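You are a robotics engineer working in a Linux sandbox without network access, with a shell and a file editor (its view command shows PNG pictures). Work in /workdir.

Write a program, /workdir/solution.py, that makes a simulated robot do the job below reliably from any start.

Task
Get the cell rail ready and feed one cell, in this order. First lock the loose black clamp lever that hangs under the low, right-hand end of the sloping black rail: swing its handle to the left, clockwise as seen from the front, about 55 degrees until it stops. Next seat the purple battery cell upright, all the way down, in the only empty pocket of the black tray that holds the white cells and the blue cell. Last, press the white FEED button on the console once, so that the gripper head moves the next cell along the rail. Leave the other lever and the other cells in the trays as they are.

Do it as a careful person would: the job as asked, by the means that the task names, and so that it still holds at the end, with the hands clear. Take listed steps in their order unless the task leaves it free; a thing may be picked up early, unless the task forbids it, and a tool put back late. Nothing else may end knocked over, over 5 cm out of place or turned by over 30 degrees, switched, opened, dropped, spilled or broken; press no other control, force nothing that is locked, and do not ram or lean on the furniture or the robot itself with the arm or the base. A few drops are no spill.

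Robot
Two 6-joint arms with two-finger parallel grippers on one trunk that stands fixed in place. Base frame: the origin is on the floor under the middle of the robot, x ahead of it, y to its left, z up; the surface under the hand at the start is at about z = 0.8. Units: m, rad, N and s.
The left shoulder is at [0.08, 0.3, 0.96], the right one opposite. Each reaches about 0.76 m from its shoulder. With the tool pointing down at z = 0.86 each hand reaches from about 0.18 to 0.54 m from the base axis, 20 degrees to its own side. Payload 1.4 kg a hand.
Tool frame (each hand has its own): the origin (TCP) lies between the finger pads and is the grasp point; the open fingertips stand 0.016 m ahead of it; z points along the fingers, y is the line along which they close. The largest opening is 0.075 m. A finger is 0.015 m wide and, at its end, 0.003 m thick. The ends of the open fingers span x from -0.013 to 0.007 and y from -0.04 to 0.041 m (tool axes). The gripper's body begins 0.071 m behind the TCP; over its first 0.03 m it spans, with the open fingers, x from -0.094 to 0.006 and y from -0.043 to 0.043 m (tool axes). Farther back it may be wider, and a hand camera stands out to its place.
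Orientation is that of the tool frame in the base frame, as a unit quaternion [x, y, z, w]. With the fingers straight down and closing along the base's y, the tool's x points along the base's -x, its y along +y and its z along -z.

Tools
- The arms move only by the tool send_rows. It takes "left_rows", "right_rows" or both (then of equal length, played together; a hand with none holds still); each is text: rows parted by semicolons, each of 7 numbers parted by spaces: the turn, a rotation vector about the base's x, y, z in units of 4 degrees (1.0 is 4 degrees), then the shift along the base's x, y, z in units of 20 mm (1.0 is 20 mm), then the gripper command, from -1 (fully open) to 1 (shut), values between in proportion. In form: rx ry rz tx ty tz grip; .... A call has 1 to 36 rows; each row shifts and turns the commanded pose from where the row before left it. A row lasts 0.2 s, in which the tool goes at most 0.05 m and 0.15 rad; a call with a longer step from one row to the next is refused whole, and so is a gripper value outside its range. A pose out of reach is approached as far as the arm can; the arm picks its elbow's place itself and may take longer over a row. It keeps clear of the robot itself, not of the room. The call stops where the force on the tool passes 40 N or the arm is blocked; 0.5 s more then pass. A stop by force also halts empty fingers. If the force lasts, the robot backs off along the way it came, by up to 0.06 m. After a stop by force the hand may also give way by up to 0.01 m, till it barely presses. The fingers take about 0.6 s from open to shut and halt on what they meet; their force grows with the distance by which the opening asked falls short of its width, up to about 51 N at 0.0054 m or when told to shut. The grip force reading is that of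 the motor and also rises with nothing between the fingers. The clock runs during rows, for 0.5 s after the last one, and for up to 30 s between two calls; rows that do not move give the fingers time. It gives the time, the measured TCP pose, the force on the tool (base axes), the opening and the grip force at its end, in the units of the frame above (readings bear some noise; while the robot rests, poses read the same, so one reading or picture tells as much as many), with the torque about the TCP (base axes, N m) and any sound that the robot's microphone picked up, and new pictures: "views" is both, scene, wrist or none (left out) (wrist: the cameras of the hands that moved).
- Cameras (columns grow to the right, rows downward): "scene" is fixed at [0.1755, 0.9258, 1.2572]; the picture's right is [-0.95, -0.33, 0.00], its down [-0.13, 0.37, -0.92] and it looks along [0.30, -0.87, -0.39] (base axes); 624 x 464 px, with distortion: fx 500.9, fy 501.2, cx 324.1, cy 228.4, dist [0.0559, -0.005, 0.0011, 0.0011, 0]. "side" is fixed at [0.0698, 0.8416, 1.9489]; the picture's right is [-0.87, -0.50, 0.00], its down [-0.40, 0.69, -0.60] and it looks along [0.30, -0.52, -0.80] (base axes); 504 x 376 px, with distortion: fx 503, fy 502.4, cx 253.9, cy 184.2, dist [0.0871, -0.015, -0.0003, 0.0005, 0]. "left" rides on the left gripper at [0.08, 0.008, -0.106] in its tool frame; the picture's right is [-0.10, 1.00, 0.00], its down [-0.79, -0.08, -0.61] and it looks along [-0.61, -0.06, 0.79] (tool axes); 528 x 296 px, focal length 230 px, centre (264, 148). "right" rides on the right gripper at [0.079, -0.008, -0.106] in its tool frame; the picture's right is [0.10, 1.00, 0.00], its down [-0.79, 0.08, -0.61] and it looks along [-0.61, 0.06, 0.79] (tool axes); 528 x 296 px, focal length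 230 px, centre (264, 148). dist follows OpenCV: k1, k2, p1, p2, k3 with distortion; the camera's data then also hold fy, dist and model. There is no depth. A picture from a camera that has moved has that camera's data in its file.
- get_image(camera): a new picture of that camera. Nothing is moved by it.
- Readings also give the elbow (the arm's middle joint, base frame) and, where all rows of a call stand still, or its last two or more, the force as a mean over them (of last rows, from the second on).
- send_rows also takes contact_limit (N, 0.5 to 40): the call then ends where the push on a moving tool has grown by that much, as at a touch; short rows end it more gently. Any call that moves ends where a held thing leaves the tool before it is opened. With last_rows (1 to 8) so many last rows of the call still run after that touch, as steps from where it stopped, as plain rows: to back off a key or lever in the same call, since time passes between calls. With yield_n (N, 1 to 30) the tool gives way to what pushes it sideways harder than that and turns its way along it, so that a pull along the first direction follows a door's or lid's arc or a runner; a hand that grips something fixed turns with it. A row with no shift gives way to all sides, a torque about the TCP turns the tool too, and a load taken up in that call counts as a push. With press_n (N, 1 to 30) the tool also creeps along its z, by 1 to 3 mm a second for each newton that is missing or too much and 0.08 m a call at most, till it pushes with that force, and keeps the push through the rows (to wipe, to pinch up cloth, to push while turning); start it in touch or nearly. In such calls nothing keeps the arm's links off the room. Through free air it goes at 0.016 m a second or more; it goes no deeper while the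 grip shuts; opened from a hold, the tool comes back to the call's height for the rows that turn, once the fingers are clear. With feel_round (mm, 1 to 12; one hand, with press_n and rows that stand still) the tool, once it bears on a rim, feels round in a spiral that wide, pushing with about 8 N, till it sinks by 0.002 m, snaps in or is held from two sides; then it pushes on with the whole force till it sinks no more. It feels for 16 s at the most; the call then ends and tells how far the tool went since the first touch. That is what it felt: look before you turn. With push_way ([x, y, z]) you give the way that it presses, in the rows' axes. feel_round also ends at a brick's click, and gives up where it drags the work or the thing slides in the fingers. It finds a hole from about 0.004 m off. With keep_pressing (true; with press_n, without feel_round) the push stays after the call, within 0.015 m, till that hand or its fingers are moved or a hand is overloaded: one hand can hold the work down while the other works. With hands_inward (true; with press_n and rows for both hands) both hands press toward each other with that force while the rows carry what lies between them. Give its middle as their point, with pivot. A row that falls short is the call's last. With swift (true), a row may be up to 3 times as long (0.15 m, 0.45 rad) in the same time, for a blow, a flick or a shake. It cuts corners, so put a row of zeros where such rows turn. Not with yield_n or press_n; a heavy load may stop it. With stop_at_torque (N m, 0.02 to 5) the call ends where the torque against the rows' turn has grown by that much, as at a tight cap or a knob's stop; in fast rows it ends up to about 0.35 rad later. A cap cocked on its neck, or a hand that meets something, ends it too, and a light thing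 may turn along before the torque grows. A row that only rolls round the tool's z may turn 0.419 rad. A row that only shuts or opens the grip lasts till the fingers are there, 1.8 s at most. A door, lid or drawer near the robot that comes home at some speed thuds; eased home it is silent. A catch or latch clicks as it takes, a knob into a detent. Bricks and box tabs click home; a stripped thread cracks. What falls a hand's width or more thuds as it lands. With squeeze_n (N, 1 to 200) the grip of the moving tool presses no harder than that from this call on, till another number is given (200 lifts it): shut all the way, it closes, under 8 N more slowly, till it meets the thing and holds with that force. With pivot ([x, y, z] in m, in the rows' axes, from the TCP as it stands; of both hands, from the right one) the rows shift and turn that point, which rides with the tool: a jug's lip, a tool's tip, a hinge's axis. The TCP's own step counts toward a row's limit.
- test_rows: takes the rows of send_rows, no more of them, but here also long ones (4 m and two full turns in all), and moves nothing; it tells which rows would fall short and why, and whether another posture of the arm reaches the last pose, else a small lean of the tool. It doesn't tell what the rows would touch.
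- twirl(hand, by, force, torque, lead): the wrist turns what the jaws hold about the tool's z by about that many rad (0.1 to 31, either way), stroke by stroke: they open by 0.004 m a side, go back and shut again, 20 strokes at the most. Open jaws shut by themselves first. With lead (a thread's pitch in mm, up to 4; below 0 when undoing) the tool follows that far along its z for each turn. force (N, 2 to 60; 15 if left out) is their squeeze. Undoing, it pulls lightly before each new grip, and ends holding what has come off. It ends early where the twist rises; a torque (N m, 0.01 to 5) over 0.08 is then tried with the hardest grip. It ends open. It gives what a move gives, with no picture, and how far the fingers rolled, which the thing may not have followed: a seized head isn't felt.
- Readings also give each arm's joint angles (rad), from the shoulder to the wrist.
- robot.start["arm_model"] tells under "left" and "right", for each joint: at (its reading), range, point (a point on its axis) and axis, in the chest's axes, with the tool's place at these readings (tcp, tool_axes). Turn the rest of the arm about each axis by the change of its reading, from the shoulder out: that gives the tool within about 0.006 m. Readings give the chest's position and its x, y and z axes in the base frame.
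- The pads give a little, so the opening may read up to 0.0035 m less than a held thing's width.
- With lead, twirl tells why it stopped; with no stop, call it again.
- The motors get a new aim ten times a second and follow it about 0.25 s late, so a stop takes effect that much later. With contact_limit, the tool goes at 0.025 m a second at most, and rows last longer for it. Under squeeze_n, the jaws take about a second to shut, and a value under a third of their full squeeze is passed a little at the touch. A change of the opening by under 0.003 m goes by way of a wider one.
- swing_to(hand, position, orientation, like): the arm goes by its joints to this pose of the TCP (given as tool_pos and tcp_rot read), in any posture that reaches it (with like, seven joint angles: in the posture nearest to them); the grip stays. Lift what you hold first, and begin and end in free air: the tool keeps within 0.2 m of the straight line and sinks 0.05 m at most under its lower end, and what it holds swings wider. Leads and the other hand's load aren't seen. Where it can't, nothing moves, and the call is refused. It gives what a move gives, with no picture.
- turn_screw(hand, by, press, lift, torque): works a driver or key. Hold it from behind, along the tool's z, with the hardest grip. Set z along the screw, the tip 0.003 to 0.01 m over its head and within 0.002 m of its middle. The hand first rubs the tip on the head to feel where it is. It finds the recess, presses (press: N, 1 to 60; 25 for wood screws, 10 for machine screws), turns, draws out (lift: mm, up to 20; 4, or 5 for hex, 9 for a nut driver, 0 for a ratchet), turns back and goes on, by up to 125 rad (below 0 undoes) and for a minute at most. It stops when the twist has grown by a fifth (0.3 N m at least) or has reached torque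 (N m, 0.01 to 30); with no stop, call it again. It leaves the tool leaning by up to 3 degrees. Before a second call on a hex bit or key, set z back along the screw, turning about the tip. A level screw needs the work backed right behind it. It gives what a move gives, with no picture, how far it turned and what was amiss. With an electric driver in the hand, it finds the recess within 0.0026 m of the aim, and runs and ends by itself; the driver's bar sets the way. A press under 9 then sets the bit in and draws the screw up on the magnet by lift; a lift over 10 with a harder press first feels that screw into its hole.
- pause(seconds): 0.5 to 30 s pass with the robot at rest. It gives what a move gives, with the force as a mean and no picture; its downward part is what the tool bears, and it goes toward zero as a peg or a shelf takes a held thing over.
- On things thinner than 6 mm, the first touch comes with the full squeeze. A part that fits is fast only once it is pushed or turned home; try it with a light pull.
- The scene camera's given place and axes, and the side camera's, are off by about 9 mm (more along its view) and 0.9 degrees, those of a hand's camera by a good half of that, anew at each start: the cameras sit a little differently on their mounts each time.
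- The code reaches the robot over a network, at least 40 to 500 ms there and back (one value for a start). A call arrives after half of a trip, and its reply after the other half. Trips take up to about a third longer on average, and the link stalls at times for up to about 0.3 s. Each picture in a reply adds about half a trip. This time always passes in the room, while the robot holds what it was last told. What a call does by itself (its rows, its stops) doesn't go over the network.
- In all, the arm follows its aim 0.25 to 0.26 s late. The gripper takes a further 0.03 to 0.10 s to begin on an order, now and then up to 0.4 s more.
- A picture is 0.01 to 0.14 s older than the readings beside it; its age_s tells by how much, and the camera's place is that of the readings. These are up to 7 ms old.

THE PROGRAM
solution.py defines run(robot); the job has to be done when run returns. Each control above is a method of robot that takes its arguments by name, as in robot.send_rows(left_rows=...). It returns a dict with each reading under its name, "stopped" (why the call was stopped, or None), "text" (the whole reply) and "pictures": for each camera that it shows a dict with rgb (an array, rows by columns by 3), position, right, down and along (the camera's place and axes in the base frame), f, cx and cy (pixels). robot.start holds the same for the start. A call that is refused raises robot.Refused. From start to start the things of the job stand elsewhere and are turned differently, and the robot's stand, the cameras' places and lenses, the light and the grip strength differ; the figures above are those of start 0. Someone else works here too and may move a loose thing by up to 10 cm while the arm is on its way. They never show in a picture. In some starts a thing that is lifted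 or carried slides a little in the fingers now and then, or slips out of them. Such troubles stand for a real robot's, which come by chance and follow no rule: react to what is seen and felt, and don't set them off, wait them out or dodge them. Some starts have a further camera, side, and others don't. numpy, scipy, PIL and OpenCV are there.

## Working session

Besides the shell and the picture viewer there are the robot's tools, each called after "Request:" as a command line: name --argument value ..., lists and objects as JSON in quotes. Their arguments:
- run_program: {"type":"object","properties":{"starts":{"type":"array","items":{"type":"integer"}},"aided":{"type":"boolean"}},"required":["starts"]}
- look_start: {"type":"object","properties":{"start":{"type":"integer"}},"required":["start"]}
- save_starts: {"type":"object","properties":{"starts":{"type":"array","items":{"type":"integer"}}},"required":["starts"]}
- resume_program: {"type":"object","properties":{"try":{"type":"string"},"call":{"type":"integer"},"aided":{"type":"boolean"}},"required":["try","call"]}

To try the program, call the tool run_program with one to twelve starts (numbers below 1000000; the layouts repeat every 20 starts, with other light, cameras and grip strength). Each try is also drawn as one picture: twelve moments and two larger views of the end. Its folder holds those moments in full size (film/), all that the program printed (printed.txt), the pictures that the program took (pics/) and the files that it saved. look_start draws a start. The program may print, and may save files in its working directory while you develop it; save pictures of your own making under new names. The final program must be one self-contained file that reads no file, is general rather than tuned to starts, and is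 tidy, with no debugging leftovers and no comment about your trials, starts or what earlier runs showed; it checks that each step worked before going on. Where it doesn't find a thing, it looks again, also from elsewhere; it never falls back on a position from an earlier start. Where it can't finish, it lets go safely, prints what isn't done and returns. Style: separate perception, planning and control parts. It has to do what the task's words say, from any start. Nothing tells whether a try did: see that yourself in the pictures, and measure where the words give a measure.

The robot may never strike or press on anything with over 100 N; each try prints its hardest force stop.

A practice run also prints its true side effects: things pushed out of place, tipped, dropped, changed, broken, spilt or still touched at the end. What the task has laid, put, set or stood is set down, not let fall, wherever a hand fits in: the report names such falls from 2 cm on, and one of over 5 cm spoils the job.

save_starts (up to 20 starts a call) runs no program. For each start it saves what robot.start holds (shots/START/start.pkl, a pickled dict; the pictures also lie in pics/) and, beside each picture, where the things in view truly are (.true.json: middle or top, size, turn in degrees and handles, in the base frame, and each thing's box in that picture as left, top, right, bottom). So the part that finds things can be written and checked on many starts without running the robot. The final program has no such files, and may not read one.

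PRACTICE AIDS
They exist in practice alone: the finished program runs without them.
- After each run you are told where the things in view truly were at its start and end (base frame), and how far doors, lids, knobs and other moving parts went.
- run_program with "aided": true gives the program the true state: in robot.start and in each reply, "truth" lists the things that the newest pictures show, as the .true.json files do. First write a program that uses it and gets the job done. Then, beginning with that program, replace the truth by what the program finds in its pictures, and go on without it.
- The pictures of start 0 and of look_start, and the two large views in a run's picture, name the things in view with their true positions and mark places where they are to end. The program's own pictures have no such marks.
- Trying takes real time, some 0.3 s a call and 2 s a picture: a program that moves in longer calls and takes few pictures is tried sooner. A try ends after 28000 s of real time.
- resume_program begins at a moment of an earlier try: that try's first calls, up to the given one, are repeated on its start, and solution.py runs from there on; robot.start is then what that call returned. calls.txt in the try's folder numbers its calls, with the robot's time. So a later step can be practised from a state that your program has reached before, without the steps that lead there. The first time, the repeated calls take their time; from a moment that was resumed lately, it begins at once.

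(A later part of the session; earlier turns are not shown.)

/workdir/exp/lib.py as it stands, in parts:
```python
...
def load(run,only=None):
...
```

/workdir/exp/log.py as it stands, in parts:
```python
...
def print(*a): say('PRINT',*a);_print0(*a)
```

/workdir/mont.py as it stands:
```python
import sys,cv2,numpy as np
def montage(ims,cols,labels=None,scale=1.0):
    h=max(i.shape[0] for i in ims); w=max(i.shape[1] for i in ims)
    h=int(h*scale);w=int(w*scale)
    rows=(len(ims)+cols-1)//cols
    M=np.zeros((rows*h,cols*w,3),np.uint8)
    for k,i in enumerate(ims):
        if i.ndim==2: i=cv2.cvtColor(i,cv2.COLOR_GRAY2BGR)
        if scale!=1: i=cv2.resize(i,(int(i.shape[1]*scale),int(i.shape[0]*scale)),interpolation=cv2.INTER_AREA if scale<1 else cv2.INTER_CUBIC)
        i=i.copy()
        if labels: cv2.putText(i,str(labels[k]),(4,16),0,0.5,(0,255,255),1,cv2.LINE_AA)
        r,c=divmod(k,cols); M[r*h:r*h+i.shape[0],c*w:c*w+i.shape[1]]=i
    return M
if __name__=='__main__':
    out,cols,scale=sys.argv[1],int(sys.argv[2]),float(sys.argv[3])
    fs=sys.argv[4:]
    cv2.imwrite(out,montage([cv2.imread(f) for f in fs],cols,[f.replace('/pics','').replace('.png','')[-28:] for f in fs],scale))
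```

Request:
run_program --starts '[12110,13211,14312,15413,16514,17615,18716,19817,20918,22019]'

```text
start 12110: the program ran to its end; ended at 112 s after 45 calls; force stops 0; side effects: none; picture: runs/028_start12110/film.png
truly, at the start (base frame, m): right black clamp lever middle [0.801, 0.217, 0.982], turned to 55.0 degrees (shut 0.0, open 55.0); purple returned cell middle [0.274, 0.31, 0.835], turned -148.0 degrees; black infeed tray pocket eight top [0.441, 0.503, 0.803], turned -90.0 degrees; white feed button middle [0.517, 0.421, 0.857], slid to -0.0 (shut 0.0, open 0.003); green cycle button middle [0.517, 0.301, 0.857], slid to -0.0 (shut 0.0, open 0.003); black reset button middle [0.517, 0.261, 0.857], slid to -0.0 (shut 0.0, open 0.003); yellow label button middle [0.517, 0.341, 0.857], slid to -0.0 (shut 0.0, open 0.003); blue push button middle [0.517, 0.381, 0.857], slid to -0.0 (shut 0.0, open 0.003); red emergency stop middle [0.517, 0.208, 0.877], slid to 0.0 (shut 0.0, open 0.006); red air valve middle [0.544, -0.312, 0.935], turned to 90.0 degrees (shut 0.0, open 90.0); black pressure knob middle [0.544, -0.357, 0.942], turned to 250.0 degrees (shut 0.0, open 300.0); red main switch middle [0.571, 0.208, 0.862], turned to 90.0 degrees (shut 0.0, open 90.0); new cell middle [0.403, 0.503, 0.838], turned -61.0 degrees; sponge middle [0.525, -0.15, 0.816]; new cell middle [0.403, 0.541, 0.838], turned -99.0 degrees; blue returned cell middle [0.441, 0.541, 0.838], turned -70.0 degrees
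truly, at the end (base frame, m): right black clamp lever middle [0.801, 0.234, 0.979], turned to -0.0 degrees (shut 0.0, open 55.0); purple returned cell middle [0.442, 0.503, 0.838], turned -163.0 degrees; black infeed tray pocket eight top [0.441, 0.503, 0.803], turned -90.0 degrees; white feed button middle [0.517, 0.421, 0.857], slid to -0.0 (shut 0.0, open 0.003); new cell middle [0.403, 0.503, 0.838], turned -61.0 degrees; red air valve middle [0.544, -0.312, 0.935], turned to 90.0 degrees (shut 0.0, open 90.0); black pressure knob middle [0.544, -0.357, 0.942], turned to 250.0 degrees (shut 0.0, open 300.0); new cell middle [0.403, 0.541, 0.838], turned -99.0 degrees; blue returned cell middle [0.441, 0.541, 0.838], turned -70.0 degrees; new cell middle [0.403, 0.579, 0.838], turned 94.0 degrees; black infeed tray middle [0.422, 0.56, 0.813], turned -90.0 degrees; new cell middle [0.441, 0.579, 0.838], turned 46.0 degrees; blue push button middle [0.517, 0.381, 0.857], slid to -0.0 (shut 0.0, open 0.003); new cell middle [0.403, 0.617, 0.838], turned -110.0 degrees; yellow label button middle [0.517, 0.341, 0.857], slid to -0.0 (shut 0.0, open 0.003); new cell middle [0.441, 0.617, 0.838], turned 129.0 degrees
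truly, parts that move: right black clamp lever turns from 0 (shut) to 55 (open) degrees: 55 at the start, -0 to 55 on the way, -0 at the end; white feed button slides from 0 (shut) to 3 (open) mm: -0 at the start, -0 to 3 on the way, -0 at the end; green cycle button slides from 0 (shut) to 3 (open) mm: -0 at the start, -0 to -0 on the way, -0 at the end; black reset button slides from 0 (shut) to 3 (open) mm: -0 at the start, -0 to -0 on the way, -0 at the end; yellow label button slides from 0 (shut) to 3 (open) mm: -0 at the start, -0 to -0 on the way, -0 at the end; blue push button slides from 0 (shut) to 3 (open) mm: -0 at the start, -0 to -0 on the way, -0 at the end; red emergency stop slides from 0 (shut) to 6 (open) mm: 0 at the start, 0 to 0 on the way, 0 at the end; red air valve turns from 0 (shut) to 90 (open) degrees: 90 at the start, 90 to 90 on the way, 90 at the end
Done: lock the clamp lever.
Done: seat the purple cell.
Done: press FEED.

start 13211: the program ran to its end; ended at 107 s after 41 calls; force stops 0; side effects: none; picture: runs/028_start13211/film.png
truly, at the start (base frame, m): right black clamp lever middle [0.801, -0.283, 0.982], turned to 55.0 degrees (shut 0.0, open 55.0); purple returned cell middle [0.308, -0.067, 0.835], turned -111.0 degrees; black infeed tray pocket eight top [0.49, 0.003, 0.803], turned -90.0 degrees; white feed button middle [0.517, -0.079, 0.857], slid to -0.0 (shut 0.0, open 0.003); red emergency stop middle [0.517, -0.292, 0.877], slid to 0.0 (shut 0.0, open 0.006); red tester probe middle [0.522, 0.33, 0.856], slid to 0.0 (shut 0.0, open 0.013); black reset button middle [0.517, -0.239, 0.857], slid to -0.0 (shut 0.0, open 0.003); green finished tray middle [0.488, 0.21, 0.813], turned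 -90.0 degrees; green cycle button middle [0.517, -0.199, 0.857], slid to -0.0 (shut 0.0, open 0.003); labelled cell middle [0.507, 0.191, 0.838], turned -161.0 degrees; labelled cell middle [0.545, 0.229, 0.838], turned -27.0 degrees; red main switch middle [0.571, -0.292, 0.862], turned to 90.0 degrees (shut 0.0, open 90.0); yellow label button middle [0.517, -0.159, 0.857], slid to -0.0 (shut 0.0, open 0.003); labelled cell middle [0.545, 0.191, 0.838], turned -136.0 degrees; new cell middle [0.452, 0.117, 0.838], turned -110.0 degrees; green test button middle [0.603, 0.322, 0.845], slid to -0.0 (shut 0.0, open 0.003)
truly, at the end (base frame, m): right black clamp lever middle [0.801, -0.266, 0.979], turned to -0.0 degrees (shut 0.0, open 55.0); purple returned cell middle [0.489, 0.002, 0.838], turned -119.0 degrees; black infeed tray pocket eight top [0.49, 0.003, 0.803], turned -90.0 degrees; white feed button middle [0.517, -0.079, 0.857], slid to -0.0 (shut 0.0, open 0.003); red tester probe middle [0.522, 0.33, 0.856], slid to 0.0 (shut 0.0, open 0.013); green finished tray middle [0.488, 0.21, 0.813], turned -90.0 degrees; labelled cell middle [0.507, 0.191, 0.838], turned -161.0 degrees; labelled cell middle [0.545, 0.229, 0.838], turned -27.0 degrees; labelled cell middle [0.545, 0.191, 0.838], turned -136.0 degrees; new cell middle [0.452, 0.117, 0.838], turned -111.0 degrees; green test button middle [0.603, 0.322, 0.845], slid to -0.0 (shut 0.0, open 0.003); new cell middle [0.49, 0.117, 0.838], turned 129.0 degrees; new cell middle [0.452, 0.079, 0.838], turned 94.0 degrees; new cell middle [0.49, 0.079, 0.838], turned 45.0 degrees; black infeed tray middle [0.471, 0.06, 0.813], turned -90.0 degrees; new cell middle [0.452, 0.041, 0.838], turned -99.0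 degrees
truly, parts that move: right black clamp lever turns from 0 (shut) to 55 (open) degrees: 55 at the start, -0 to 55 on the way, -0 at the end; white feed button slides from 0 (shut) to 3 (open) mm: -0 at the start, -0 to 3 on the way, -0 at the end; red emergency stop slides from 0 (shut) to 6 (open) mm: 0 at the start, 0 to 0 on the way, 0 at the end; red tester probe slides from 0 (shut) to 13 (open) mm: 0 at the start, 0 to 0 on the way, 0 at the end; black reset button slides from 0 (shut) to 3 (open) mm: -0 at the start, -0 to -0 on the way, -0 at the end; green cycle button slides from 0 (shut) to 3 (open) mm: -0 at the start, -0 to -0 on the way, -0 at the end; red main switch turns from 0 (shut) to 90 (open) degrees: 90 at the start, 90 to 90 on the way, 90 at the end; yellow label button slides from 0 (shut) to 3 (open) mm: -0 at the start, -0 to -0 on the way, -0 at the end
Done: lock the clamp lever.
Done: seat the purple cell.
Done: press FEED.

start 14312: the program ran to its end; ended at 145 s after 58 calls; force stops 0; side effects: none; picture: runs/028_start14312/film.png
truly, at the start (base frame, m): right black clamp lever middle [0.801, -0.383, 0.982], turned to 55.0 degrees (shut 0.0, open 55.0); purple returned cell middle [0.275, -0.277, 0.811], turned -65.0 degrees; black infeed tray pocket eight top [0.411, -0.097, 0.803], turned -90.0 degrees; white feed button middle [0.517, -0.179, 0.857], slid to -0.0 (shut 0.0, open 0.003); green cycle button middle [0.517, -0.299, 0.857], slid to -0.0 (shut 0.0, open 0.003); yellow label button middle [0.517, -0.259, 0.857], slid to -0.0 (shut 0.0, open 0.003); black reset button middle [0.517, -0.339, 0.857], slid to -0.0 (shut 0.0, open 0.003); tester contact pin middle [0.522,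 0.338, 0.854], slid to -0.0 (shut 0.0, open 0.004); blue push button middle [0.517, -0.219, 0.857], slid to -0.0 (shut 0.0, open 0.003); red tester probe middle [0.522, 0.23, 0.856], slid to 0.0 (shut 0.0, open 0.013); red emergency stop middle [0.517, -0.392, 0.877], slid to 0.0 (shut 0.0, open 0.006); labelled cell middle [0.466, 0.129, 0.838], turned -27.0 degrees; red main switch middle [0.571, -0.392, 0.862], turned to 90.0 degrees (shut 0.0, open 90.0); orange charge button middle [0.52, 0.452, 0.845], slid to -0.0 (shut 0.0, open 0.003); green finished tray middle [0.409, 0.11, 0.813], turned -90.0 degrees; new cell middle [0.373, -0.097, 0.838], turned -61.0 degrees
truly, at the end (base frame, m): right black clamp lever middle [0.801, -0.366, 0.979], turned to -0.0 degrees (shut 0.0, open 55.0); purple returned cell middle [0.411, -0.097, 0.838], turned -24.0 degrees; white feed button middle [0.517, -0.179, 0.857], slid to -0.0 (shut 0.0, open 0.003); tester contact pin middle [0.522, 0.338, 0.854], slid to -0.0 (shut 0.0, open 0.004); red tester probe middle [0.522, 0.23, 0.856], slid to 0.0 (shut 0.0, open 0.013); labelled cell middle [0.466, 0.129, 0.838], turned -27.0 degrees; orange charge button middle [0.52, 0.452, 0.845], slid to -0.0 (shut 0.0, open 0.003); green finished tray middle [0.409, 0.11, 0.813], turned -90.0 degrees; labelled cell middle [0.428, 0.091, 0.838], turned -161.0 degrees; green test button middle [0.603, 0.222, 0.845], slid to -0.0 (shut 0.0, open 0.003); labelled cell middle [0.466, 0.091, 0.838], turned -136.0 degrees; red emergency stop middle [0.517, -0.392, 0.877], slid to 0.0 (shut 0.0, open 0.006); red charger probe middle [0.518, 0.521, 0.856], slid to 0.0 (shut 0.0, open 0.013); black reset button middle [0.517, -0.339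, 0.857], slid to -0.0 (shut 0.0, open 0.003); green cycle button middle [0.517, -0.299, 0.857], slid to -0.0 (shut 0.0, open 0.003); new cell middle [0.411, 0.017, 0.838], turned 129.0 degrees
truly, parts that move: right black clamp lever turns from 0 (shut) to 55 (open) degrees: 55 at the start, -0 to 55 on the way, -0 at the end; white feed button slides from 0 (shut) to 3 (open) mm: -0 at the start, -0 to 3 on the way, -0 at the end; green cycle button slides from 0 (shut) to 3 (open) mm: -0 at the start, -0 to -0 on the way, -0 at the end; yellow label button slides from 0 (shut) to 3 (open) mm: -0 at the start, -0 to -0 on the way, -0 at the end; black reset button slides from 0 (shut) to 3 (open) mm: -0 at the start, -0 to -0 on the way, -0 at the end; tester contact pin slides from 0 (shut) to 4 (open) mm: -0 at the start, -0 to -0 on the way, -0 at the end; blue push button slides from 0 (shut) to 3 (open) mm: -0 at the start, -0 to -0 on the way, -0 at the end; red tester probe slides from 0 (shut) to 13 (open) mm: 0 at the start, 0 to 0 on the way, 0 at the end
Done: lock the clamp lever.
Done: seat the purple cell.
Done: press FEED.

start 15413: the program ran to its end; ended at 125 s after 46 calls; force stops 0; side effects: none; picture: runs/028_start15413/film.png
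truly, at the start (base frame, m): right black clamp lever middle [0.801, -0.283, 0.982], turned to 55.0 degrees (shut 0.0, open 55.0); purple returned cell middle [0.417, -0.066, 0.835], turned -25.0 degrees; white feed button middle [0.517, -0.079, 0.857], slid to -0.0 (shut 0.0, open 0.003); red emergency stop middle [0.517, -0.292, 0.877], slid to 0.0 (shut 0.0, open 0.006); red tester probe middle [0.522, 0.33, 0.856], slid to 0.0 (shut 0.0, open 0.013); black reset button middle [0.517, -0.239, 0.857], slid to -0.0 (shut 0.0, open 0.003); green cycle button middle [0.517, -0.199, 0.857], slid to -0.0 (shut 0.0, open 0.003); red main switch middle [0.571, -0.292, 0.862], turned to 90.0 degrees (shut 0.0, open 90.0); yellow label button middle [0.517, -0.159, 0.857], slid to -0.0 (shut 0.0, open 0.003); green test button middle [0.603, 0.322, 0.845], slid to -0.0 (shut 0.0, open 0.003); blue push button middle [0.517, -0.119, 0.857], slid to -0.0 (shut 0.0, open 0.003); green finished tray middle [0.627, 0.21, 0.813], turned -90.0 degrees; cleaning brush middle [0.52, -0.52, 0.817], turned -96.0 degrees; new cell middle [0.591, 0.117, 0.838], turned -110.0 degrees; labelled cell middle [0.646, 0.191, 0.838], turned -161.0 degrees; orange charge button middle [0.52, 0.552, 0.845], slid to -0.0 (shut 0.0, open 0.003)
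truly, at the end (base frame, m): right black clamp lever middle [0.801, -0.266, 0.979], turned to -0.0 degrees (shut 0.0, open 55.0); purple returned cell middle [0.631, 0.004, 0.838], turned -55.0 degrees; white feed button middle [0.517, -0.079, 0.857], slid to -0.0 (shut 0.0, open 0.003); red tester probe middle [0.522, 0.33, 0.856], slid to 0.0 (shut 0.0, open 0.013); green test button middle [0.603, 0.322, 0.845], slid to -0.0 (shut 0.0, open 0.003); green finished tray middle [0.627, 0.21, 0.813], turned -90.0 degrees; new cell middle [0.591, 0.117, 0.838], turned -110.0 degrees; labelled cell middle [0.646, 0.191, 0.838], turned -161.0 degrees; orange charge button middle [0.52, 0.552, 0.845], slid to -0.0 (shut 0.0, open 0.003); red emergency stop middle [0.517, -0.292, 0.877], slid to 0.0 (shut 0.0, open 0.006); cleaning brush middle [0.52, -0.52, 0.817], turned -96.0 degrees; new cell middle [0.592, 0.079, 0.838], turned 94.0 degrees; labelled cell middle [0.684, 0.229, 0.838], turned -27.0 degrees; new cell middle [0.629, 0.117, 0.838], turned 129.0 degrees; labelled cell middle [0.684, 0.191, 0.838], turned -136.0 degrees; new cell middle [0.63, 0.079, 0.838], turned 46.0 degrees
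truly, parts that move: right black clamp lever turns from 0 (shut) to 55 (open) degrees: 55 at the start, -0 to 55 on the way, -0 at the end; white feed button slides from 0 (shut) to 3 (open) mm: -0 at the start, -0 to 3 on the way, -0 at the end; red emergency stop slides from 0 (shut) to 6 (open) mm: 0 at the start, 0 to 0 on the way, 0 at the end; red tester probe slides from 0 (shut) to 13 (open) mm: 0 at the start, 0 to 0 on the way, 0 at the end; black reset button slides from 0 (shut) to 3 (open) mm: -0 at the start, -0 to -0 on the way, -0 at the end; green cycle button slides from 0 (shut) to 3 (open) mm: -0 at the start, -0 to -0 on the way, -0 at the end; red main switch turns from 0 (shut) to 90 (open) degrees: 90 at the start, 90 to 90 on the way, 90 at the end; yellow label button slides from 0 (shut) to 3 (open) mm: -0 at the start, -0 to -0 on the way, -0 at the end
Done: lock the clamp lever.
Done: seat the purple cell.
Done: press FEED.

start 16514: the program ran to its end; ended at 104 s after 42 calls; force stops 0; side effects: none; picture: runs/028_start16514/film.png
truly, at the start (base frame, m): right black clamp lever middle [0.801, -0.283, 0.982], turned to 55.0 degrees (shut 0.0, open 55.0); purple returned cell middle [0.413, -0.127, 0.835], turned 23.0 degrees; black infeed tray pocket eight top [0.593, 0.003, 0.803], turned -90.0 degrees; white feed button middle [0.517, -0.079, 0.857], slid to -0.0 (shut 0.0, open 0.003); red emergency stop middle [0.517, -0.292, 0.877], slid to 0.0 (shut 0.0, open 0.006); red tester probe middle [0.522, 0.33, 0.856], slid to 0.0 (shut 0.0, open 0.013); black reset button middle [0.517, -0.239, 0.857], slid to -0.0 (shut 0.0, open 0.003); green cycle button middle [0.517, -0.199, 0.857], slid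 to -0.0 (shut 0.0, open 0.003); red main switch middle [0.571, -0.292, 0.862], turned to 90.0 degrees (shut 0.0, open 90.0); yellow label button middle [0.517, -0.159, 0.857], slid to -0.0 (shut 0.0, open 0.003); blue push button middle [0.517, -0.119, 0.857], slid to -0.0 (shut 0.0, open 0.003); green finished tray middle [0.591, 0.21, 0.813], turned -90.0 degrees; labelled cell middle [0.61, 0.191, 0.838], turned -161.0 degrees; new cell middle [0.555, 0.117, 0.838], turned -110.0 degrees; cleaning brush middle [0.52, -0.52, 0.817], turned -96.0 degrees; labelled cell middle [0.648, 0.229, 0.838], turned -27.0 degrees
truly, at the end (base frame, m): right black clamp lever middle [0.801, -0.266, 0.979], turned to -0.0 degrees (shut 0.0, open 55.0); purple returned cell middle [0.594, 0.004, 0.838], turned 17.0 degrees; black infeed tray pocket eight top [0.593, 0.003, 0.803], turned -90.0 degrees; white feed button middle [0.517, -0.079, 0.857], slid to -0.0 (shut 0.0, open 0.003); red tester probe middle [0.522, 0.33, 0.856], slid to 0.0 (shut 0.0, open 0.013); green finished tray middle [0.591, 0.21, 0.813], turned -90.0 degrees; labelled cell middle [0.61, 0.191, 0.838], turned -161.0 degrees; new cell middle [0.555, 0.117, 0.838], turned -110.0 degrees; labelled cell middle [0.648, 0.229, 0.838], turned -27.0 degrees; new cell middle [0.593, 0.117, 0.838], turned 129.0 degrees; new cell middle [0.555, 0.079, 0.838], turned 94.0 degrees; labelled cell middle [0.648, 0.191, 0.838], turned -136.0 degrees; orange charge button middle [0.52, 0.552, 0.845], slid to -0.0 (shut 0.0, open 0.003); red emergency stop middle [0.517, -0.292, 0.877], slid to 0.0 (shut 0.0, open 0.006); cleaning brush middle [0.52, -0.52, 0.817], turned -96.0 degrees; new cell middle [0.593,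 0.079, 0.838], turned 46.0 degrees
truly, parts that move: right black clamp lever turns from 0 (shut) to 55 (open) degrees: 55 at the start, -0 to 55 on the way, -0 at the end; white feed button slides from 0 (shut) to 3 (open) mm: -0 at the start, -0 to 3 on the way, -0 at the end; red emergency stop slides from 0 (shut) to 6 (open) mm: 0 at the start, 0 to 0 on the way, 0 at the end; red tester probe slides from 0 (shut) to 13 (open) mm: 0 at the start, 0 to 0 on the way, 0 at the end; black reset button slides from 0 (shut) to 3 (open) mm: -0 at the start, -0 to -0 on the way, -0 at the end; green cycle button slides from 0 (shut) to 3 (open) mm: -0 at the start, -0 to -0 on the way, -0 at the end; red main switch turns from 0 (shut) to 90 (open) degrees: 90 at the start, 90 to 90 on the way, 90 at the end; yellow label button slides from 0 (shut) to 3 (open) mm: -0 at the start, -0 to -0 on the way, -0 at the end
Done: lock the clamp lever.
Done: seat the purple cell.
Done: press FEED.

start 17615: the program ran to its end; ended at 127 s after 48 calls; force stops 0; side effects: none; picture: runs/028_start17615/film.png
truly, at the start (base frame, m): right black clamp lever middle [0.801, -0.383, 0.982], turned to 55.0 degrees (shut 0.0, open 55.0); purple returned cell middle [0.437, -0.303, 0.835], turned -134.0 degrees; black infeed tray pocket eight top [0.638, -0.097, 0.803], turned -90.0 degrees; white feed button middle [0.517, -0.179, 0.857], slid to -0.0 (shut 0.0, open 0.003); green cycle button middle [0.517, -0.299, 0.857], slid to -0.0 (shut 0.0, open 0.003); black reset button middle [0.517, -0.339, 0.857], slid to -0.0 (shut 0.0, open 0.003); yellow label button middle [0.517, -0.259, 0.857], slid to -0.0 (shut 0.0, open 0.003); tester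 contact pin middle [0.522, 0.338, 0.854], slid to -0.0 (shut 0.0, open 0.004); red tester probe middle [0.522, 0.23, 0.856], slid to 0.0 (shut 0.0, open 0.013); blue push button middle [0.517, -0.219, 0.857], slid to -0.0 (shut 0.0, open 0.003); red emergency stop middle [0.517, -0.392, 0.877], slid to 0.0 (shut 0.0, open 0.006); red main switch middle [0.571, -0.392, 0.862], turned to 90.0 degrees (shut 0.0, open 90.0); orange charge button middle [0.52, 0.452, 0.845], slid to -0.0 (shut 0.0, open 0.003); green test button middle [0.603, 0.222, 0.845], slid to -0.0 (shut 0.0, open 0.003); red charger probe middle [0.518, 0.521, 0.856], slid to 0.0 (shut 0.0, open 0.013); black charge dial middle [0.597, 0.472, 0.849], turned to 0.0 degrees (shut 0.0, open 90.0)
truly, at the end (base frame, m): right black clamp lever middle [0.801, -0.366, 0.979], turned to -0.0 degrees (shut 0.0, open 55.0); purple returned cell middle [0.639, -0.096, 0.838], turned -121.0 degrees; black infeed tray pocket eight top [0.638, -0.097, 0.803], turned -90.0 degrees; white feed button middle [0.517, -0.179, 0.857], slid to -0.0 (shut 0.0, open 0.003); tester contact pin middle [0.522, 0.338, 0.854], slid to -0.0 (shut 0.0, open 0.004); red tester probe middle [0.522, 0.23, 0.856], slid to 0.0 (shut 0.0, open 0.013); orange charge button middle [0.52, 0.452, 0.845], slid to -0.0 (shut 0.0, open 0.003); green test button middle [0.603, 0.222, 0.845], slid to -0.0 (shut 0.0, open 0.003); red emergency stop middle [0.517, -0.392, 0.877], slid to 0.0 (shut 0.0, open 0.006); red charger probe middle [0.518, 0.521, 0.856], slid to 0.0 (shut 0.0, open 0.013); black charge dial middle [0.597, 0.472, 0.849], turned to 0.0 degrees (shut 0.0, open 90.0); black reset button middle [0.517, -0.339, 0.857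], slid to -0.0 (shut 0.0, open 0.003); green cycle button middle [0.517, -0.299, 0.857], slid to -0.0 (shut 0.0, open 0.003); amber charger hood middle [0.518, 0.573, 0.873], turned to -0.0 degrees (shut 0.0, open 80.0); red main switch middle [0.571, -0.392, 0.862], turned to 90.0 degrees (shut 0.0, open 90.0); yellow label button middle [0.517, -0.259, 0.857], slid to -0.0 (shut 0.0, open 0.003)
truly, parts that move: right black clamp lever turns from 0 (shut) to 55 (open) degrees: 55 at the start, -0 to 55 on the way, -0 at the end; white feed button slides from 0 (shut) to 3 (open) mm: -0 at the start, -0 to 3 on the way, -0 at the end; green cycle button slides from 0 (shut) to 3 (open) mm: -0 at the start, -0 to -0 on the way, -0 at the end; black reset button slides from 0 (shut) to 3 (open) mm: -0 at the start, -0 to -0 on the way, -0 at the end; yellow label button slides from 0 (shut) to 3 (open) mm: -0 at the start, -0 to -0 on the way, -0 at the end; tester contact pin slides from 0 (shut) to 4 (open) mm: -0 at the start, -0 to -0 on the way, -0 at the end; red tester probe slides from 0 (shut) to 13 (open) mm: 0 at the start, 0 to 0 on the way, 0 at the end; blue push button slides from 0 (shut) to 3 (open) mm: -0 at the start, -0 to -0 on the way, -0 at the end
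Done: lock the clamp lever.
Done: seat the purple cell.
Done: press FEED.

start 18716: the program ran to its end; ended at 137 s after 47 calls; force stops 0; side effects: none; picture: runs/028_start18716/film.png
truly, at the start (base frame, m): right black clamp lever middle [0.801, -0.383, 0.982], turned to 55.0 degrees (shut 0.0, open 55.0); purple returned cell middle [0.353, -0.154, 0.835], turned -172.0 degrees; black infeed tray pocket eight top [0.618, -0.097, 0.803], turned -90.0 degrees; white feed button middle [0.517, -0.179, 0.857], slid to -0.0 (shut 0.0, open 0.003); green cycle button middle [0.517, -0.299, 0.857], slid to -0.0 (shut 0.0, open 0.003); black reset button middle [0.517, -0.339, 0.857], slid to -0.0 (shut 0.0, open 0.003); yellow label button middle [0.517, -0.259, 0.857], slid to -0.0 (shut 0.0, open 0.003); tester contact pin middle [0.522, 0.338, 0.854], slid to -0.0 (shut 0.0, open 0.004); red tester probe middle [0.522, 0.23, 0.856], slid to 0.0 (shut 0.0, open 0.013); blue push button middle [0.517, -0.219, 0.857], slid to -0.0 (shut 0.0, open 0.003); red emergency stop middle [0.517, -0.392, 0.877], slid to 0.0 (shut 0.0, open 0.006); red main switch middle [0.571, -0.392, 0.862], turned to 90.0 degrees (shut 0.0, open 90.0); orange charge button middle [0.52, 0.452, 0.845], slid to -0.0 (shut 0.0, open 0.003); green test button middle [0.603, 0.222, 0.845], slid to -0.0 (shut 0.0, open 0.003); red charger probe middle [0.518, 0.521, 0.856], slid to 0.0 (shut 0.0, open 0.013); new cell middle [0.58, -0.097, 0.838], turned -61.0 degrees
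truly, at the end (base frame, m): right black clamp lever middle [0.801, -0.366, 0.979], turned to -0.0 degrees (shut 0.0, open 55.0); purple returned cell middle [0.619, -0.097, 0.838], turned 178.0 degrees; black infeed tray pocket eight top [0.618, -0.097, 0.803], turned -90.0 degrees; white feed button middle [0.517, -0.179, 0.857], slid to -0.0 (shut 0.0, open 0.003); tester contact pin middle [0.522, 0.338, 0.854], slid to -0.0 (shut 0.0, open 0.004); red tester probe middle [0.522, 0.23, 0.856], slid to 0.0 (shut 0.0, open 0.013); orange charge button middle [0.52, 0.452, 0.845], slid to -0.0 (shut 0.0, open 0.003); green test button middle [0.603, 0.222, 0.845], slid to -0.0 (shut 0.0, open 0.003); red charger probe middle [0.518, 0.521, 0.856], slid to 0.0 (shut 0.0, open 0.013); red emergency stop middle [0.517, -0.392, 0.877], slid to 0.0 (shut 0.0, open 0.006); black reset button middle [0.517, -0.339, 0.857], slid to -0.0 (shut 0.0, open 0.003); amber charger hood middle [0.518, 0.573, 0.873], turned to -0.0 degrees (shut 0.0, open 80.0); green finished tray middle [0.616, 0.11, 0.813], turned -90.0 degrees; green cycle button middle [0.517, -0.299, 0.857], slid to -0.0 (shut 0.0, open 0.003); red main switch middle [0.571, -0.392, 0.862], turned to 90.0 degrees (shut 0.0, open 90.0); yellow label button middle [0.517, -0.259, 0.857], slid to -0.0 (shut 0.0, open 0.003)
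truly, parts that move: right black clamp lever turns from 0 (shut) to 55 (open) degrees: 55 at the start, 0 to 55 on the way, -0 at the end; white feed button slides from 0 (shut) to 3 (open) mm: -0 at the start, -0 to 2.9 on the way, -0 at the end; green cycle button slides from 0 (shut) to 3 (open) mm: -0 at the start, -0 to -0 on the way, -0 at the end; black reset button slides from 0 (shut) to 3 (open) mm: -0 at the start, -0 to -0 on the way, -0 at the end; yellow label button slides from 0 (shut) to 3 (open) mm: -0 at the start, -0 to -0 on the way, -0 at the end; tester contact pin slides from 0 (shut) to 4 (open) mm: -0 at the start, -0 to -0 on the way, -0 at the end; red tester probe slides from 0 (shut) to 13 (open) mm: 0 at the start, 0 to 0 on the way, 0 at the end; blue push button slides from 0 (shut) to 3 (open) mm: -0 at the start, -0 to -0 on the way, -0 at the end
Done: lock the clamp lever.
Done: seat the purple cell.
Done: press FEED.

start 19817: the program ran to its end; ended at 116 s after 46 calls; force stops 0; side effects: none; picture: runs/028_start19817/film.png
truly, at the start (base frame, m): right black clamp lever middle [0.801, -0.283, 0.982], turned to 55.0 degrees (shut 0.0, open 55.0); purple returned cell middle [0.242, -0.237, 0.835], turned 99.0 degrees; black infeed tray pocket eight top [0.457, 0.003, 0.803], turned -90.0 degrees; white feed button middle [0.517, -0.079, 0.857], slid to -0.0 (shut 0.0, open 0.003); red emergency stop middle [0.517, -0.292, 0.877], slid to 0.0 (shut 0.0, open 0.006); green finished tray middle [0.455, 0.21, 0.813], turned -90.0 degrees; red tester probe middle [0.522, 0.33, 0.856], slid to 0.0 (shut 0.0, open 0.013); black reset button middle [0.517, -0.239, 0.857], slid to -0.0 (shut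 0.0, open 0.003); labelled cell middle [0.474, 0.191, 0.838], turned -161.0 degrees; labelled cell middle [0.512, 0.229, 0.838], turned -27.0 degrees; green cycle button middle [0.517, -0.199, 0.857], slid to -0.0 (shut 0.0, open 0.003); labelled cell middle [0.512, 0.191, 0.838], turned -136.0 degrees; red main switch middle [0.571, -0.292, 0.862], turned to 90.0 degrees (shut 0.0, open 90.0); yellow label button middle [0.517, -0.159, 0.857], slid to -0.0 (shut 0.0, open 0.003); new cell middle [0.419, 0.117, 0.838], turned -110.0 degrees; new cell middle [0.457, 0.117, 0.838], turned 129.0 degrees
truly, at the end (base frame, m): right black clamp lever middle [0.801, -0.266, 0.979], turned to -0.0 degrees (shut 0.0, open 55.0); purple returned cell middle [0.457, 0.003, 0.838], turned 77.0 degrees; black infeed tray pocket eight top [0.457, 0.003, 0.803], turned -90.0 degrees; white feed button middle [0.517, -0.079, 0.857], slid to -0.0 (shut 0.0, open 0.003); green finished tray middle [0.455, 0.21, 0.813], turned -90.0 degrees; red tester probe middle [0.522, 0.33, 0.856], slid to 0.0 (shut 0.0, open 0.013); labelled cell middle [0.474, 0.191, 0.838], turned -161.0 degrees; labelled cell middle [0.512, 0.229, 0.838], turned -27.0 degrees; labelled cell middle [0.512, 0.191, 0.838], turned -136.0 degrees; new cell middle [0.419, 0.117, 0.838], turned -110.0 degrees; new cell middle [0.457, 0.117, 0.838], turned 129.0 degrees; green test button middle [0.603, 0.322, 0.845], slid to -0.0 (shut 0.0, open 0.003); new cell middle [0.419, 0.079, 0.838], turned 94.0 degrees; new cell middle [0.457, 0.079, 0.838], turned 46.0 degrees; black infeed tray middle [0.438, 0.06, 0.813], turned -90.0 degrees; new cell middle [0.419, 0.041, 0.838], turned -99.0 degrees
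truly, parts that move: right black clamp lever turns from 0 (shut) to 55 (open) degrees: 55 at the start, 0 to 55 on the way, -0 at the end; white feed button slides from 0 (shut) to 3 (open) mm: -0 at the start, -0 to 3 on the way, -0 at the end; red emergency stop slides from 0 (shut) to 6 (open) mm: 0 at the start, 0 to 0 on the way, 0 at the end; red tester probe slides from 0 (shut) to 13 (open) mm: 0 at the start, 0 to 0 on the way, 0 at the end; black reset button slides from 0 (shut) to 3 (open) mm: -0 at the start, -0 to -0 on the way, -0 at the end; green cycle button slides from 0 (shut) to 3 (open) mm: -0 at the start, -0 to -0 on the way, -0 at the end; red main switch turns from 0 (shut) to 90 (open) degrees: 90 at the start, 90 to 90 on the way, 90 at the end; yellow label button slides from 0 (shut) to 3 (open) mm: -0 at the start, -0 to -0 on the way, -0 at the end
Done: lock the clamp lever.
Done: seat the purple cell.
Done: press FEED.

start 20918: the program ran to its end; ended at 112 s after 47 calls; force stops 0; side effects: none; picture: runs/028_start20918/film.png
truly, at the start (base frame, m): right black clamp lever middle [0.801, 0.217, 0.982], turned to 55.0 degrees (shut 0.0, open 55.0); purple returned cell middle [0.394, 0.281, 0.835], turned 92.0 degrees; black infeed tray pocket eight top [0.6, 0.503, 0.803], turned -90.0 degrees; white feed button middle [0.517, 0.421, 0.857], slid to -0.0 (shut 0.0, open 0.003); green cycle button middle [0.517, 0.301, 0.857], slid to -0.0 (shut 0.0, open 0.003); black reset button middle [0.517, 0.261, 0.857], slid to -0.0 (shut 0.0, open 0.003); yellow label button middle [0.517, 0.341, 0.857], slid to -0.0 (shut 0.0, open 0.003); blue push button middle [0.517, 0.381, 0.857], slid to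 -0.0 (shut 0.0, open 0.003); red emergency stop middle [0.517, 0.208, 0.877], slid to 0.0 (shut 0.0, open 0.006); red air valve middle [0.544, -0.312, 0.935], turned to 90.0 degrees (shut 0.0, open 90.0); black pressure knob middle [0.544, -0.357, 0.942], turned to 250.0 degrees (shut 0.0, open 300.0); red main switch middle [0.571, 0.208, 0.862], turned to 90.0 degrees (shut 0.0, open 90.0); sponge middle [0.525, -0.15, 0.816]; top right drawer middle [0.401, -0.378, 0.647], slid to 0.0 (shut 0.0, open 0.38); new cell middle [0.562, 0.503, 0.838], turned -61.0 degrees; new cell middle [0.562, 0.541, 0.838], turned -99.0 degrees
truly, at the end (base frame, m): right black clamp lever middle [0.801, 0.234, 0.979], turned to -0.0 degrees (shut 0.0, open 55.0); purple returned cell middle [0.601, 0.503, 0.838], turned 128.0 degrees; black infeed tray pocket eight top [0.6, 0.503, 0.803], turned -90.0 degrees; white feed button middle [0.517, 0.421, 0.857], slid to -0.0 (shut 0.0, open 0.003); red air valve middle [0.544, -0.312, 0.935], turned to 90.0 degrees (shut 0.0, open 90.0); black pressure knob middle [0.544, -0.357, 0.942], turned to 250.0 degrees (shut 0.0, open 300.0); blue push button middle [0.517, 0.381, 0.857], slid to -0.0 (shut 0.0, open 0.003); yellow label button middle [0.517, 0.341, 0.857], slid to -0.0 (shut 0.0, open 0.003); green cycle button middle [0.517, 0.301, 0.857], slid to -0.0 (shut 0.0, open 0.003); sponge middle [0.525, -0.15, 0.816]; black reset button middle [0.517, 0.261, 0.857], slid to -0.0 (shut 0.0, open 0.003); new cell middle [0.562, 0.503, 0.838], turned -61.0 degrees; new cell middle [0.562, 0.541, 0.838], turned -99.0 degrees; spray bottle trigger middle [0.56, -0.553, 1.025], turned to -0.0 degrees (shut 0.0, open 20.0); red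 emergency stop middle [0.517, 0.208, 0.877], slid to 0.0 (shut 0.0, open 0.006); new cell middle [0.562, 0.579, 0.838], turned 94.0 degrees
truly, parts that move: right black clamp lever turns from 0 (shut) to 55 (open) degrees: 55 at the start, -0 to 55 on the way, -0 at the end; white feed button slides from 0 (shut) to 3 (open) mm: -0 at the start, -0 to 3 on the way, -0 at the end; green cycle button slides from 0 (shut) to 3 (open) mm: -0 at the start, -0 to -0 on the way, -0 at the end; black reset button slides from 0 (shut) to 3 (open) mm: -0 at the start, -0 to -0 on the way, -0 at the end; yellow label button slides from 0 (shut) to 3 (open) mm: -0 at the start, -0 to -0 on the way, -0 at the end; blue push button slides from 0 (shut) to 3 (open) mm: -0 at the start, -0 to -0 on the way, -0 at the end; red emergency stop slides from 0 (shut) to 6 (open) mm: 0 at the start, 0 to 0 on the way, 0 at the end; red air valve turns from 0 (shut) to 90 (open) degrees: 90 at the start, 90 to 90 on the way, 90 at the end
Done: lock the clamp lever.
Done: seat the purple cell.
Done: press FEED.

start 22019: the program ran to its end; ended at 107 s after 42 calls; force stops 0; side effects: none; picture: runs/028_start22019/film.png
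truly, at the start (base frame, m): right black clamp lever middle [0.801, -0.283, 0.982], turned to 55.0 degrees (shut 0.0, open 55.0); purple returned cell middle [0.292, -0.149, 0.835], turned -116.0 degrees; black infeed tray pocket eight top [0.483, 0.003, 0.803], turned -90.0 degrees; white feed button middle [0.517, -0.079, 0.857], slid to -0.0 (shut 0.0, open 0.003); red emergency stop middle [0.517, -0.292, 0.877], slid to 0.0 (shut 0.0, open 0.006); red tester probe middle [0.522, 0.33, 0.856], slid to 0.0 (shut 0.0, open 0.013); black reset button middle [0.517, -0.239, 0.857], slid to -0.0 (shut 0.0, open 0.003); green finished tray middle [0.481, 0.21, 0.813], turned -90.0 degrees; labelled cell middle [0.5, 0.191, 0.838], turned -161.0 degrees; labelled cell middle [0.538, 0.229, 0.838], turned -27.0 degrees; red main switch middle [0.571, -0.292, 0.862], turned to 90.0 degrees (shut 0.0, open 90.0); labelled cell middle [0.538, 0.191, 0.838], turned -136.0 degrees; new cell middle [0.445, 0.117, 0.838], turned -110.0 degrees; new cell middle [0.483, 0.117, 0.838], turned 129.0 degrees; green test button middle [0.603, 0.322, 0.845], slid to -0.0 (shut 0.0, open 0.003); blue push button middle [0.517, -0.119, 0.857], slid to -0.0 (shut 0.0, open 0.003)
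truly, at the end (base frame, m): right black clamp lever middle [0.801, -0.266, 0.979], turned to -0.0 degrees (shut 0.0, open 55.0); purple returned cell middle [0.484, 0.003, 0.838], turned -113.0 degrees; black infeed tray pocket eight top [0.483, 0.003, 0.803], turned -90.0 degrees; white feed button middle [0.517, -0.079, 0.857], slid to -0.0 (shut 0.0, open 0.003); red tester probe middle [0.522, 0.33, 0.856], slid to 0.0 (shut 0.0, open 0.013); green finished tray middle [0.481, 0.21, 0.813], turned -90.0 degrees; labelled cell middle [0.5, 0.191, 0.838], turned -161.0 degrees; labelled cell middle [0.538, 0.229, 0.838], turned -27.0 degrees; labelled cell middle [0.538, 0.191, 0.838], turned -136.0 degrees; new cell middle [0.445, 0.117, 0.838], turned -110.0 degrees; new cell middle [0.483, 0.117, 0.838], turned 129.0 degrees; green test button middle [0.603, 0.322, 0.845], slid to -0.0 (shut 0.0, open 0.003); new cell middle [0.445, 0.079, 0.838], turned 94.0 degrees; new cell middle [0.483, 0.079, 0.838], turned 46.0 degrees; black infeed tray middle [0.464, 0.06, 0.813], turned -90.0 degrees; new cell middle [0.445, 0.041, 0.838], turned -99.0 degrees
truly, parts that move: right black clamp lever turns from 0 (shut) to 55 (open) degrees: 55 at the start, -0 to 55 on the way, -0 at the end; white feed button slides from 0 (shut) to 3 (open) mm: -0 at the start, -0 to 3 on the way, -0 at the end; red emergency stop slides from 0 (shut) to 6 (open) mm: 0 at the start, 0 to 0 on the way, 0 at the end; red tester probe slides from 0 (shut) to 13 (open) mm: 0 at the start, 0 to 0 on the way, 0 at the end; black reset button slides from 0 (shut) to 3 (open) mm: -0 at the start, -0 to -0 on the way, -0 at the end; red main switch turns from 0 (shut) to 90 (open)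 degrees: 90 at the start, 90 to 90 on the way, 90 at the end; green test button slides from 0 (shut) to 3 (open) mm: -0 at the start, -0 to -0 on the way, -0 at the end; blue push button slides from 0 (shut) to 3 (open) mm: -0 at the start, -0 to -0 on the way, -0 at the end
Done: lock the clamp lever.
Done: seat the purple cell.
Done: press FEED.
```

```bash
cd /workdir && md5sum solution.py runs/028_start22019/solution.py runs/027_start1100/solution.py && tail -n 22 runs/028_start15413/calls.txt | cut -c1-150; ls runs/028_start15413/pics | tail -4; ls runs/028_start15413/film | tail -4; cat $(ls runs/028_start15413/pics/*.json | tail -1) | tr -d ' \n' | cut -c1-400
```

```text
6590c14672d0a85a1bd19d57cbebb10e  solution.py
6590c14672d0a85a1bd19d57cbebb10e  runs/028_start22019/solution.py
6590c14672d0a85a1bd19d57cbebb10e  runs/027_start1100/solution.py
25 71.1 s send_rows
26 73.0 s send_rows
27 75.0 s send_rows
28 79.8 s send_rows
29 83.8 s send_rows
30 87.0 s send_rows
31 90.1 s send_rows
32 92.5 s send_rows
33 94.6 s send_rows
34 96.3 s send_rows
35 98.1 s send_rows
36 100.4 s send_rows
37 102.5 s send_rows
38 104.1 s send_rows
39 106.6 s send_rows
40 109.3 s send_rows
41 111.1 s send_rows
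42 113.4 s send_rows
43 115.5 s send_rows
44 117.5 s send_rows
45 119.8 s send_rows
46 125.0 s send_rows
061_right.json
061_right.png
064_right.json
064_right.png
08_98s.png
09_104s.png
10_118s.png
11_125s.png
{"position":[0.1893,-0.389,1.0556],"right":[0.4039,0.9126,-0.0628],"down":[0.5261,-0.1756,0.8321],"along":[0.7484,-0.3691,-0.5511],"f":229.8,"cx":264.0,"cy":148.0,"age_s":0.016}
```

```bash
cd /workdir && ls runs/028_start15413/pics | tr '\n' ' ' | sed 's/[0-9]*_[a-z]*.json //g'; echo; python3 - <<'P'
import glob,json,cv2,numpy as np,re
from mont import montage
FY={**{k:.421 for k in(0,10,18)},**{k:-.079 for k in(1,2,4,11,13,14,17,19)},**{k:-.179 for k in(3,5,6,7,8,12,15,16)},9:-.229}
ims=[];lab=[]
for d in sorted(glob.glob('runs/02[78]_*'),key=lambda d:int(d.split('start')[1])):
    n=int(d.split('start')[1]);fy=FY[n%20];h='left' if fy>0 else 'right'
    F=sorted(glob.glob(f'{d}/pics/*_{h}.json'));J=[json.load(open(f)) for f in F]
    print(n,' '.join('%d'%round(j['position'][2]*1e3-800) for j in J[-21:]))
    j=J[-1];im=cv2.imread(F[-1][:-4]+'png');R=np.array([j['right'],j['down'],j['along']])
    p=R@(np.array([.571,fy-.08,.853])-j['position']);u,v=(p[:2]/p[2]*j['f']+[264,148]).astype(int)
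    u=np.clip(u,85,443);v=np.clip(v,50,246)
    ims.append(cv2.resize(im[v-50:v+50,u-85:u+85][::-1,::-1],None,fx=1.6,fy=1.6,interpolation=cv2.INTER_CUBIC));lab.append(str(n))
cv2.imwrite('v/a.png',montage(ims,5,lab))
P
```

```text
000_left.png 000_right.png 000_scene.png 000_side.png 001_right.png 003_right.png 005_right.png 006_right.png 008_right.png 022_right.png 026_right.png 027_right.png 029_right.png 031_right.png 032_right.png 034_right.png 035_right.png 036_right.png 038_right.png 039_right.png 041_right.png 042_right.png 044_right.png 045_right.png 047_right.png 048_right.png 055_right.png 056_right.png 059_right.png 060_right.png 061_right.png 064_right.png 
1100 280 301 224 163 122 122 136 165 153 152 154 153 137 125 124 198 206 178 149 137 256
2201 312 229 163 124 124 139 167 155 154 158 156 140 129 126 126 199 211 178 147 137 258
3302 121 81 80 80 96 123 111 112 116 113 99 90 86 85 85 205 226 181 150 138 259
4403 226 166 126 126 140 169 159 157 158 152 158 143 132 129 129 198 213 180 150 139 256
5504 295 309 229 164 123 122 137 166 152 154 152 139 129 125 125 203 214 180 151 137 256
6605 316 233 133 93 93 94 109 136 125 125 125 109 98 94 94 200 210 178 149 136 255
7706 156 111 157 283 307 225 164 125 124 138 167 155 138 127 126 196 207 179 148 137 257
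8807 224 139 100 100 115 146 133 132 134 134 118 106 103 103 197 215 179 148 148 137 253
9908 299 218 162 121 121 136 163 152 154 152 154 135 125 123 123 191 202 178 147 136 257
11009 148 276 302 220 166 126 125 140 169 157 156 141 129 128 128 188 200 181 148 138 257
12110 160 290 311 229 162 122 122 138 166 154 156 137 127 125 125 201 214 179 150 137 258
13211 104 154 286 308 225 164 124 123 139 167 161 154 135 127 127 192 206 176 150 138 255
14312 44 40 285 335 226 163 121 121 136 164 154 155 136 125 124 199 211 178 148 137 256
15413 286 312 231 106 68 66 67 82 110 101 102 98 82 69 68 192 203 180 148 138 256
16514 156 289 284 305 223 122 80 79 93 124 113 112 97 84 83 196 204 177 148 137 255
17615 218 120 80 78 80 79 94 126 114 113 99 86 80 79 189 207 244 177 148 137 255
18716 324 242 118 80 79 94 124 112 111 109 96 84 80 79 203 198 173 151 151 139 259
19817 302 328 303 222 167 127 125 140 167 159 156 141 130 127 127 197 211 179 152 138 256
20918 220 142 100 102 103 118 148 139 139 132 134 135 119 108 106 203 207 177 147 136 254
22019 106 146 296 316 234 166 126 124 140 169 159 138 129 128 127 203 213 179 152 140 259
```

View /workdir/v/a.png

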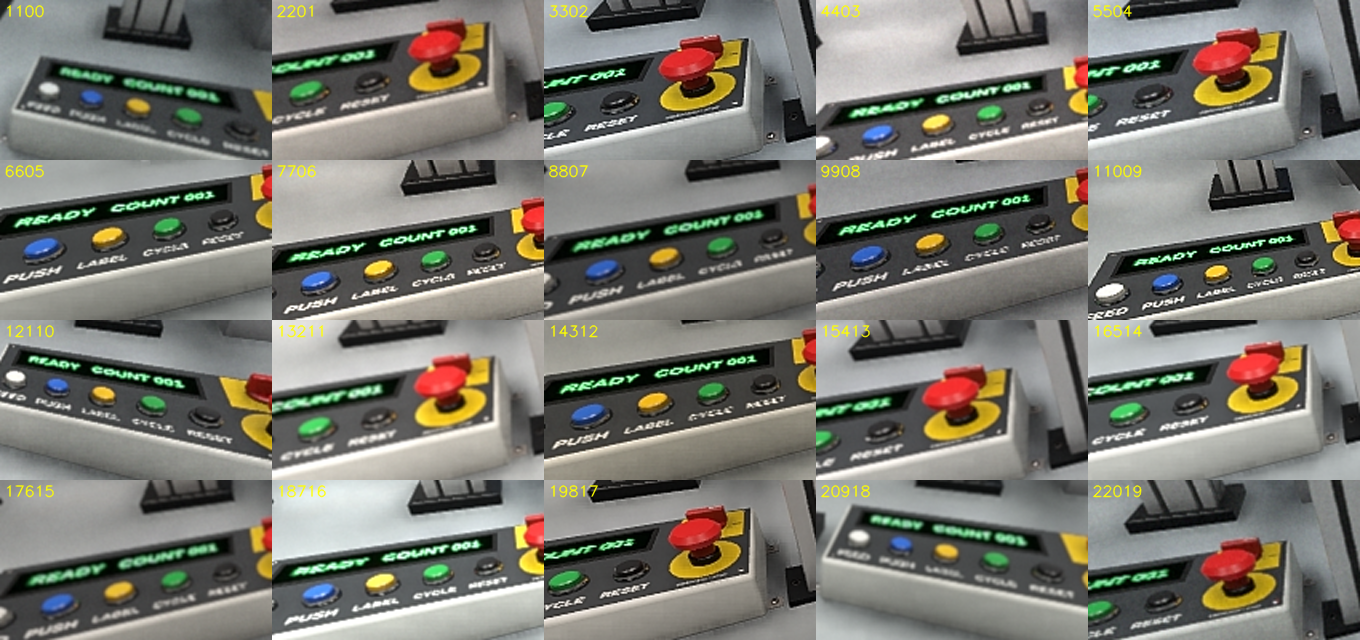

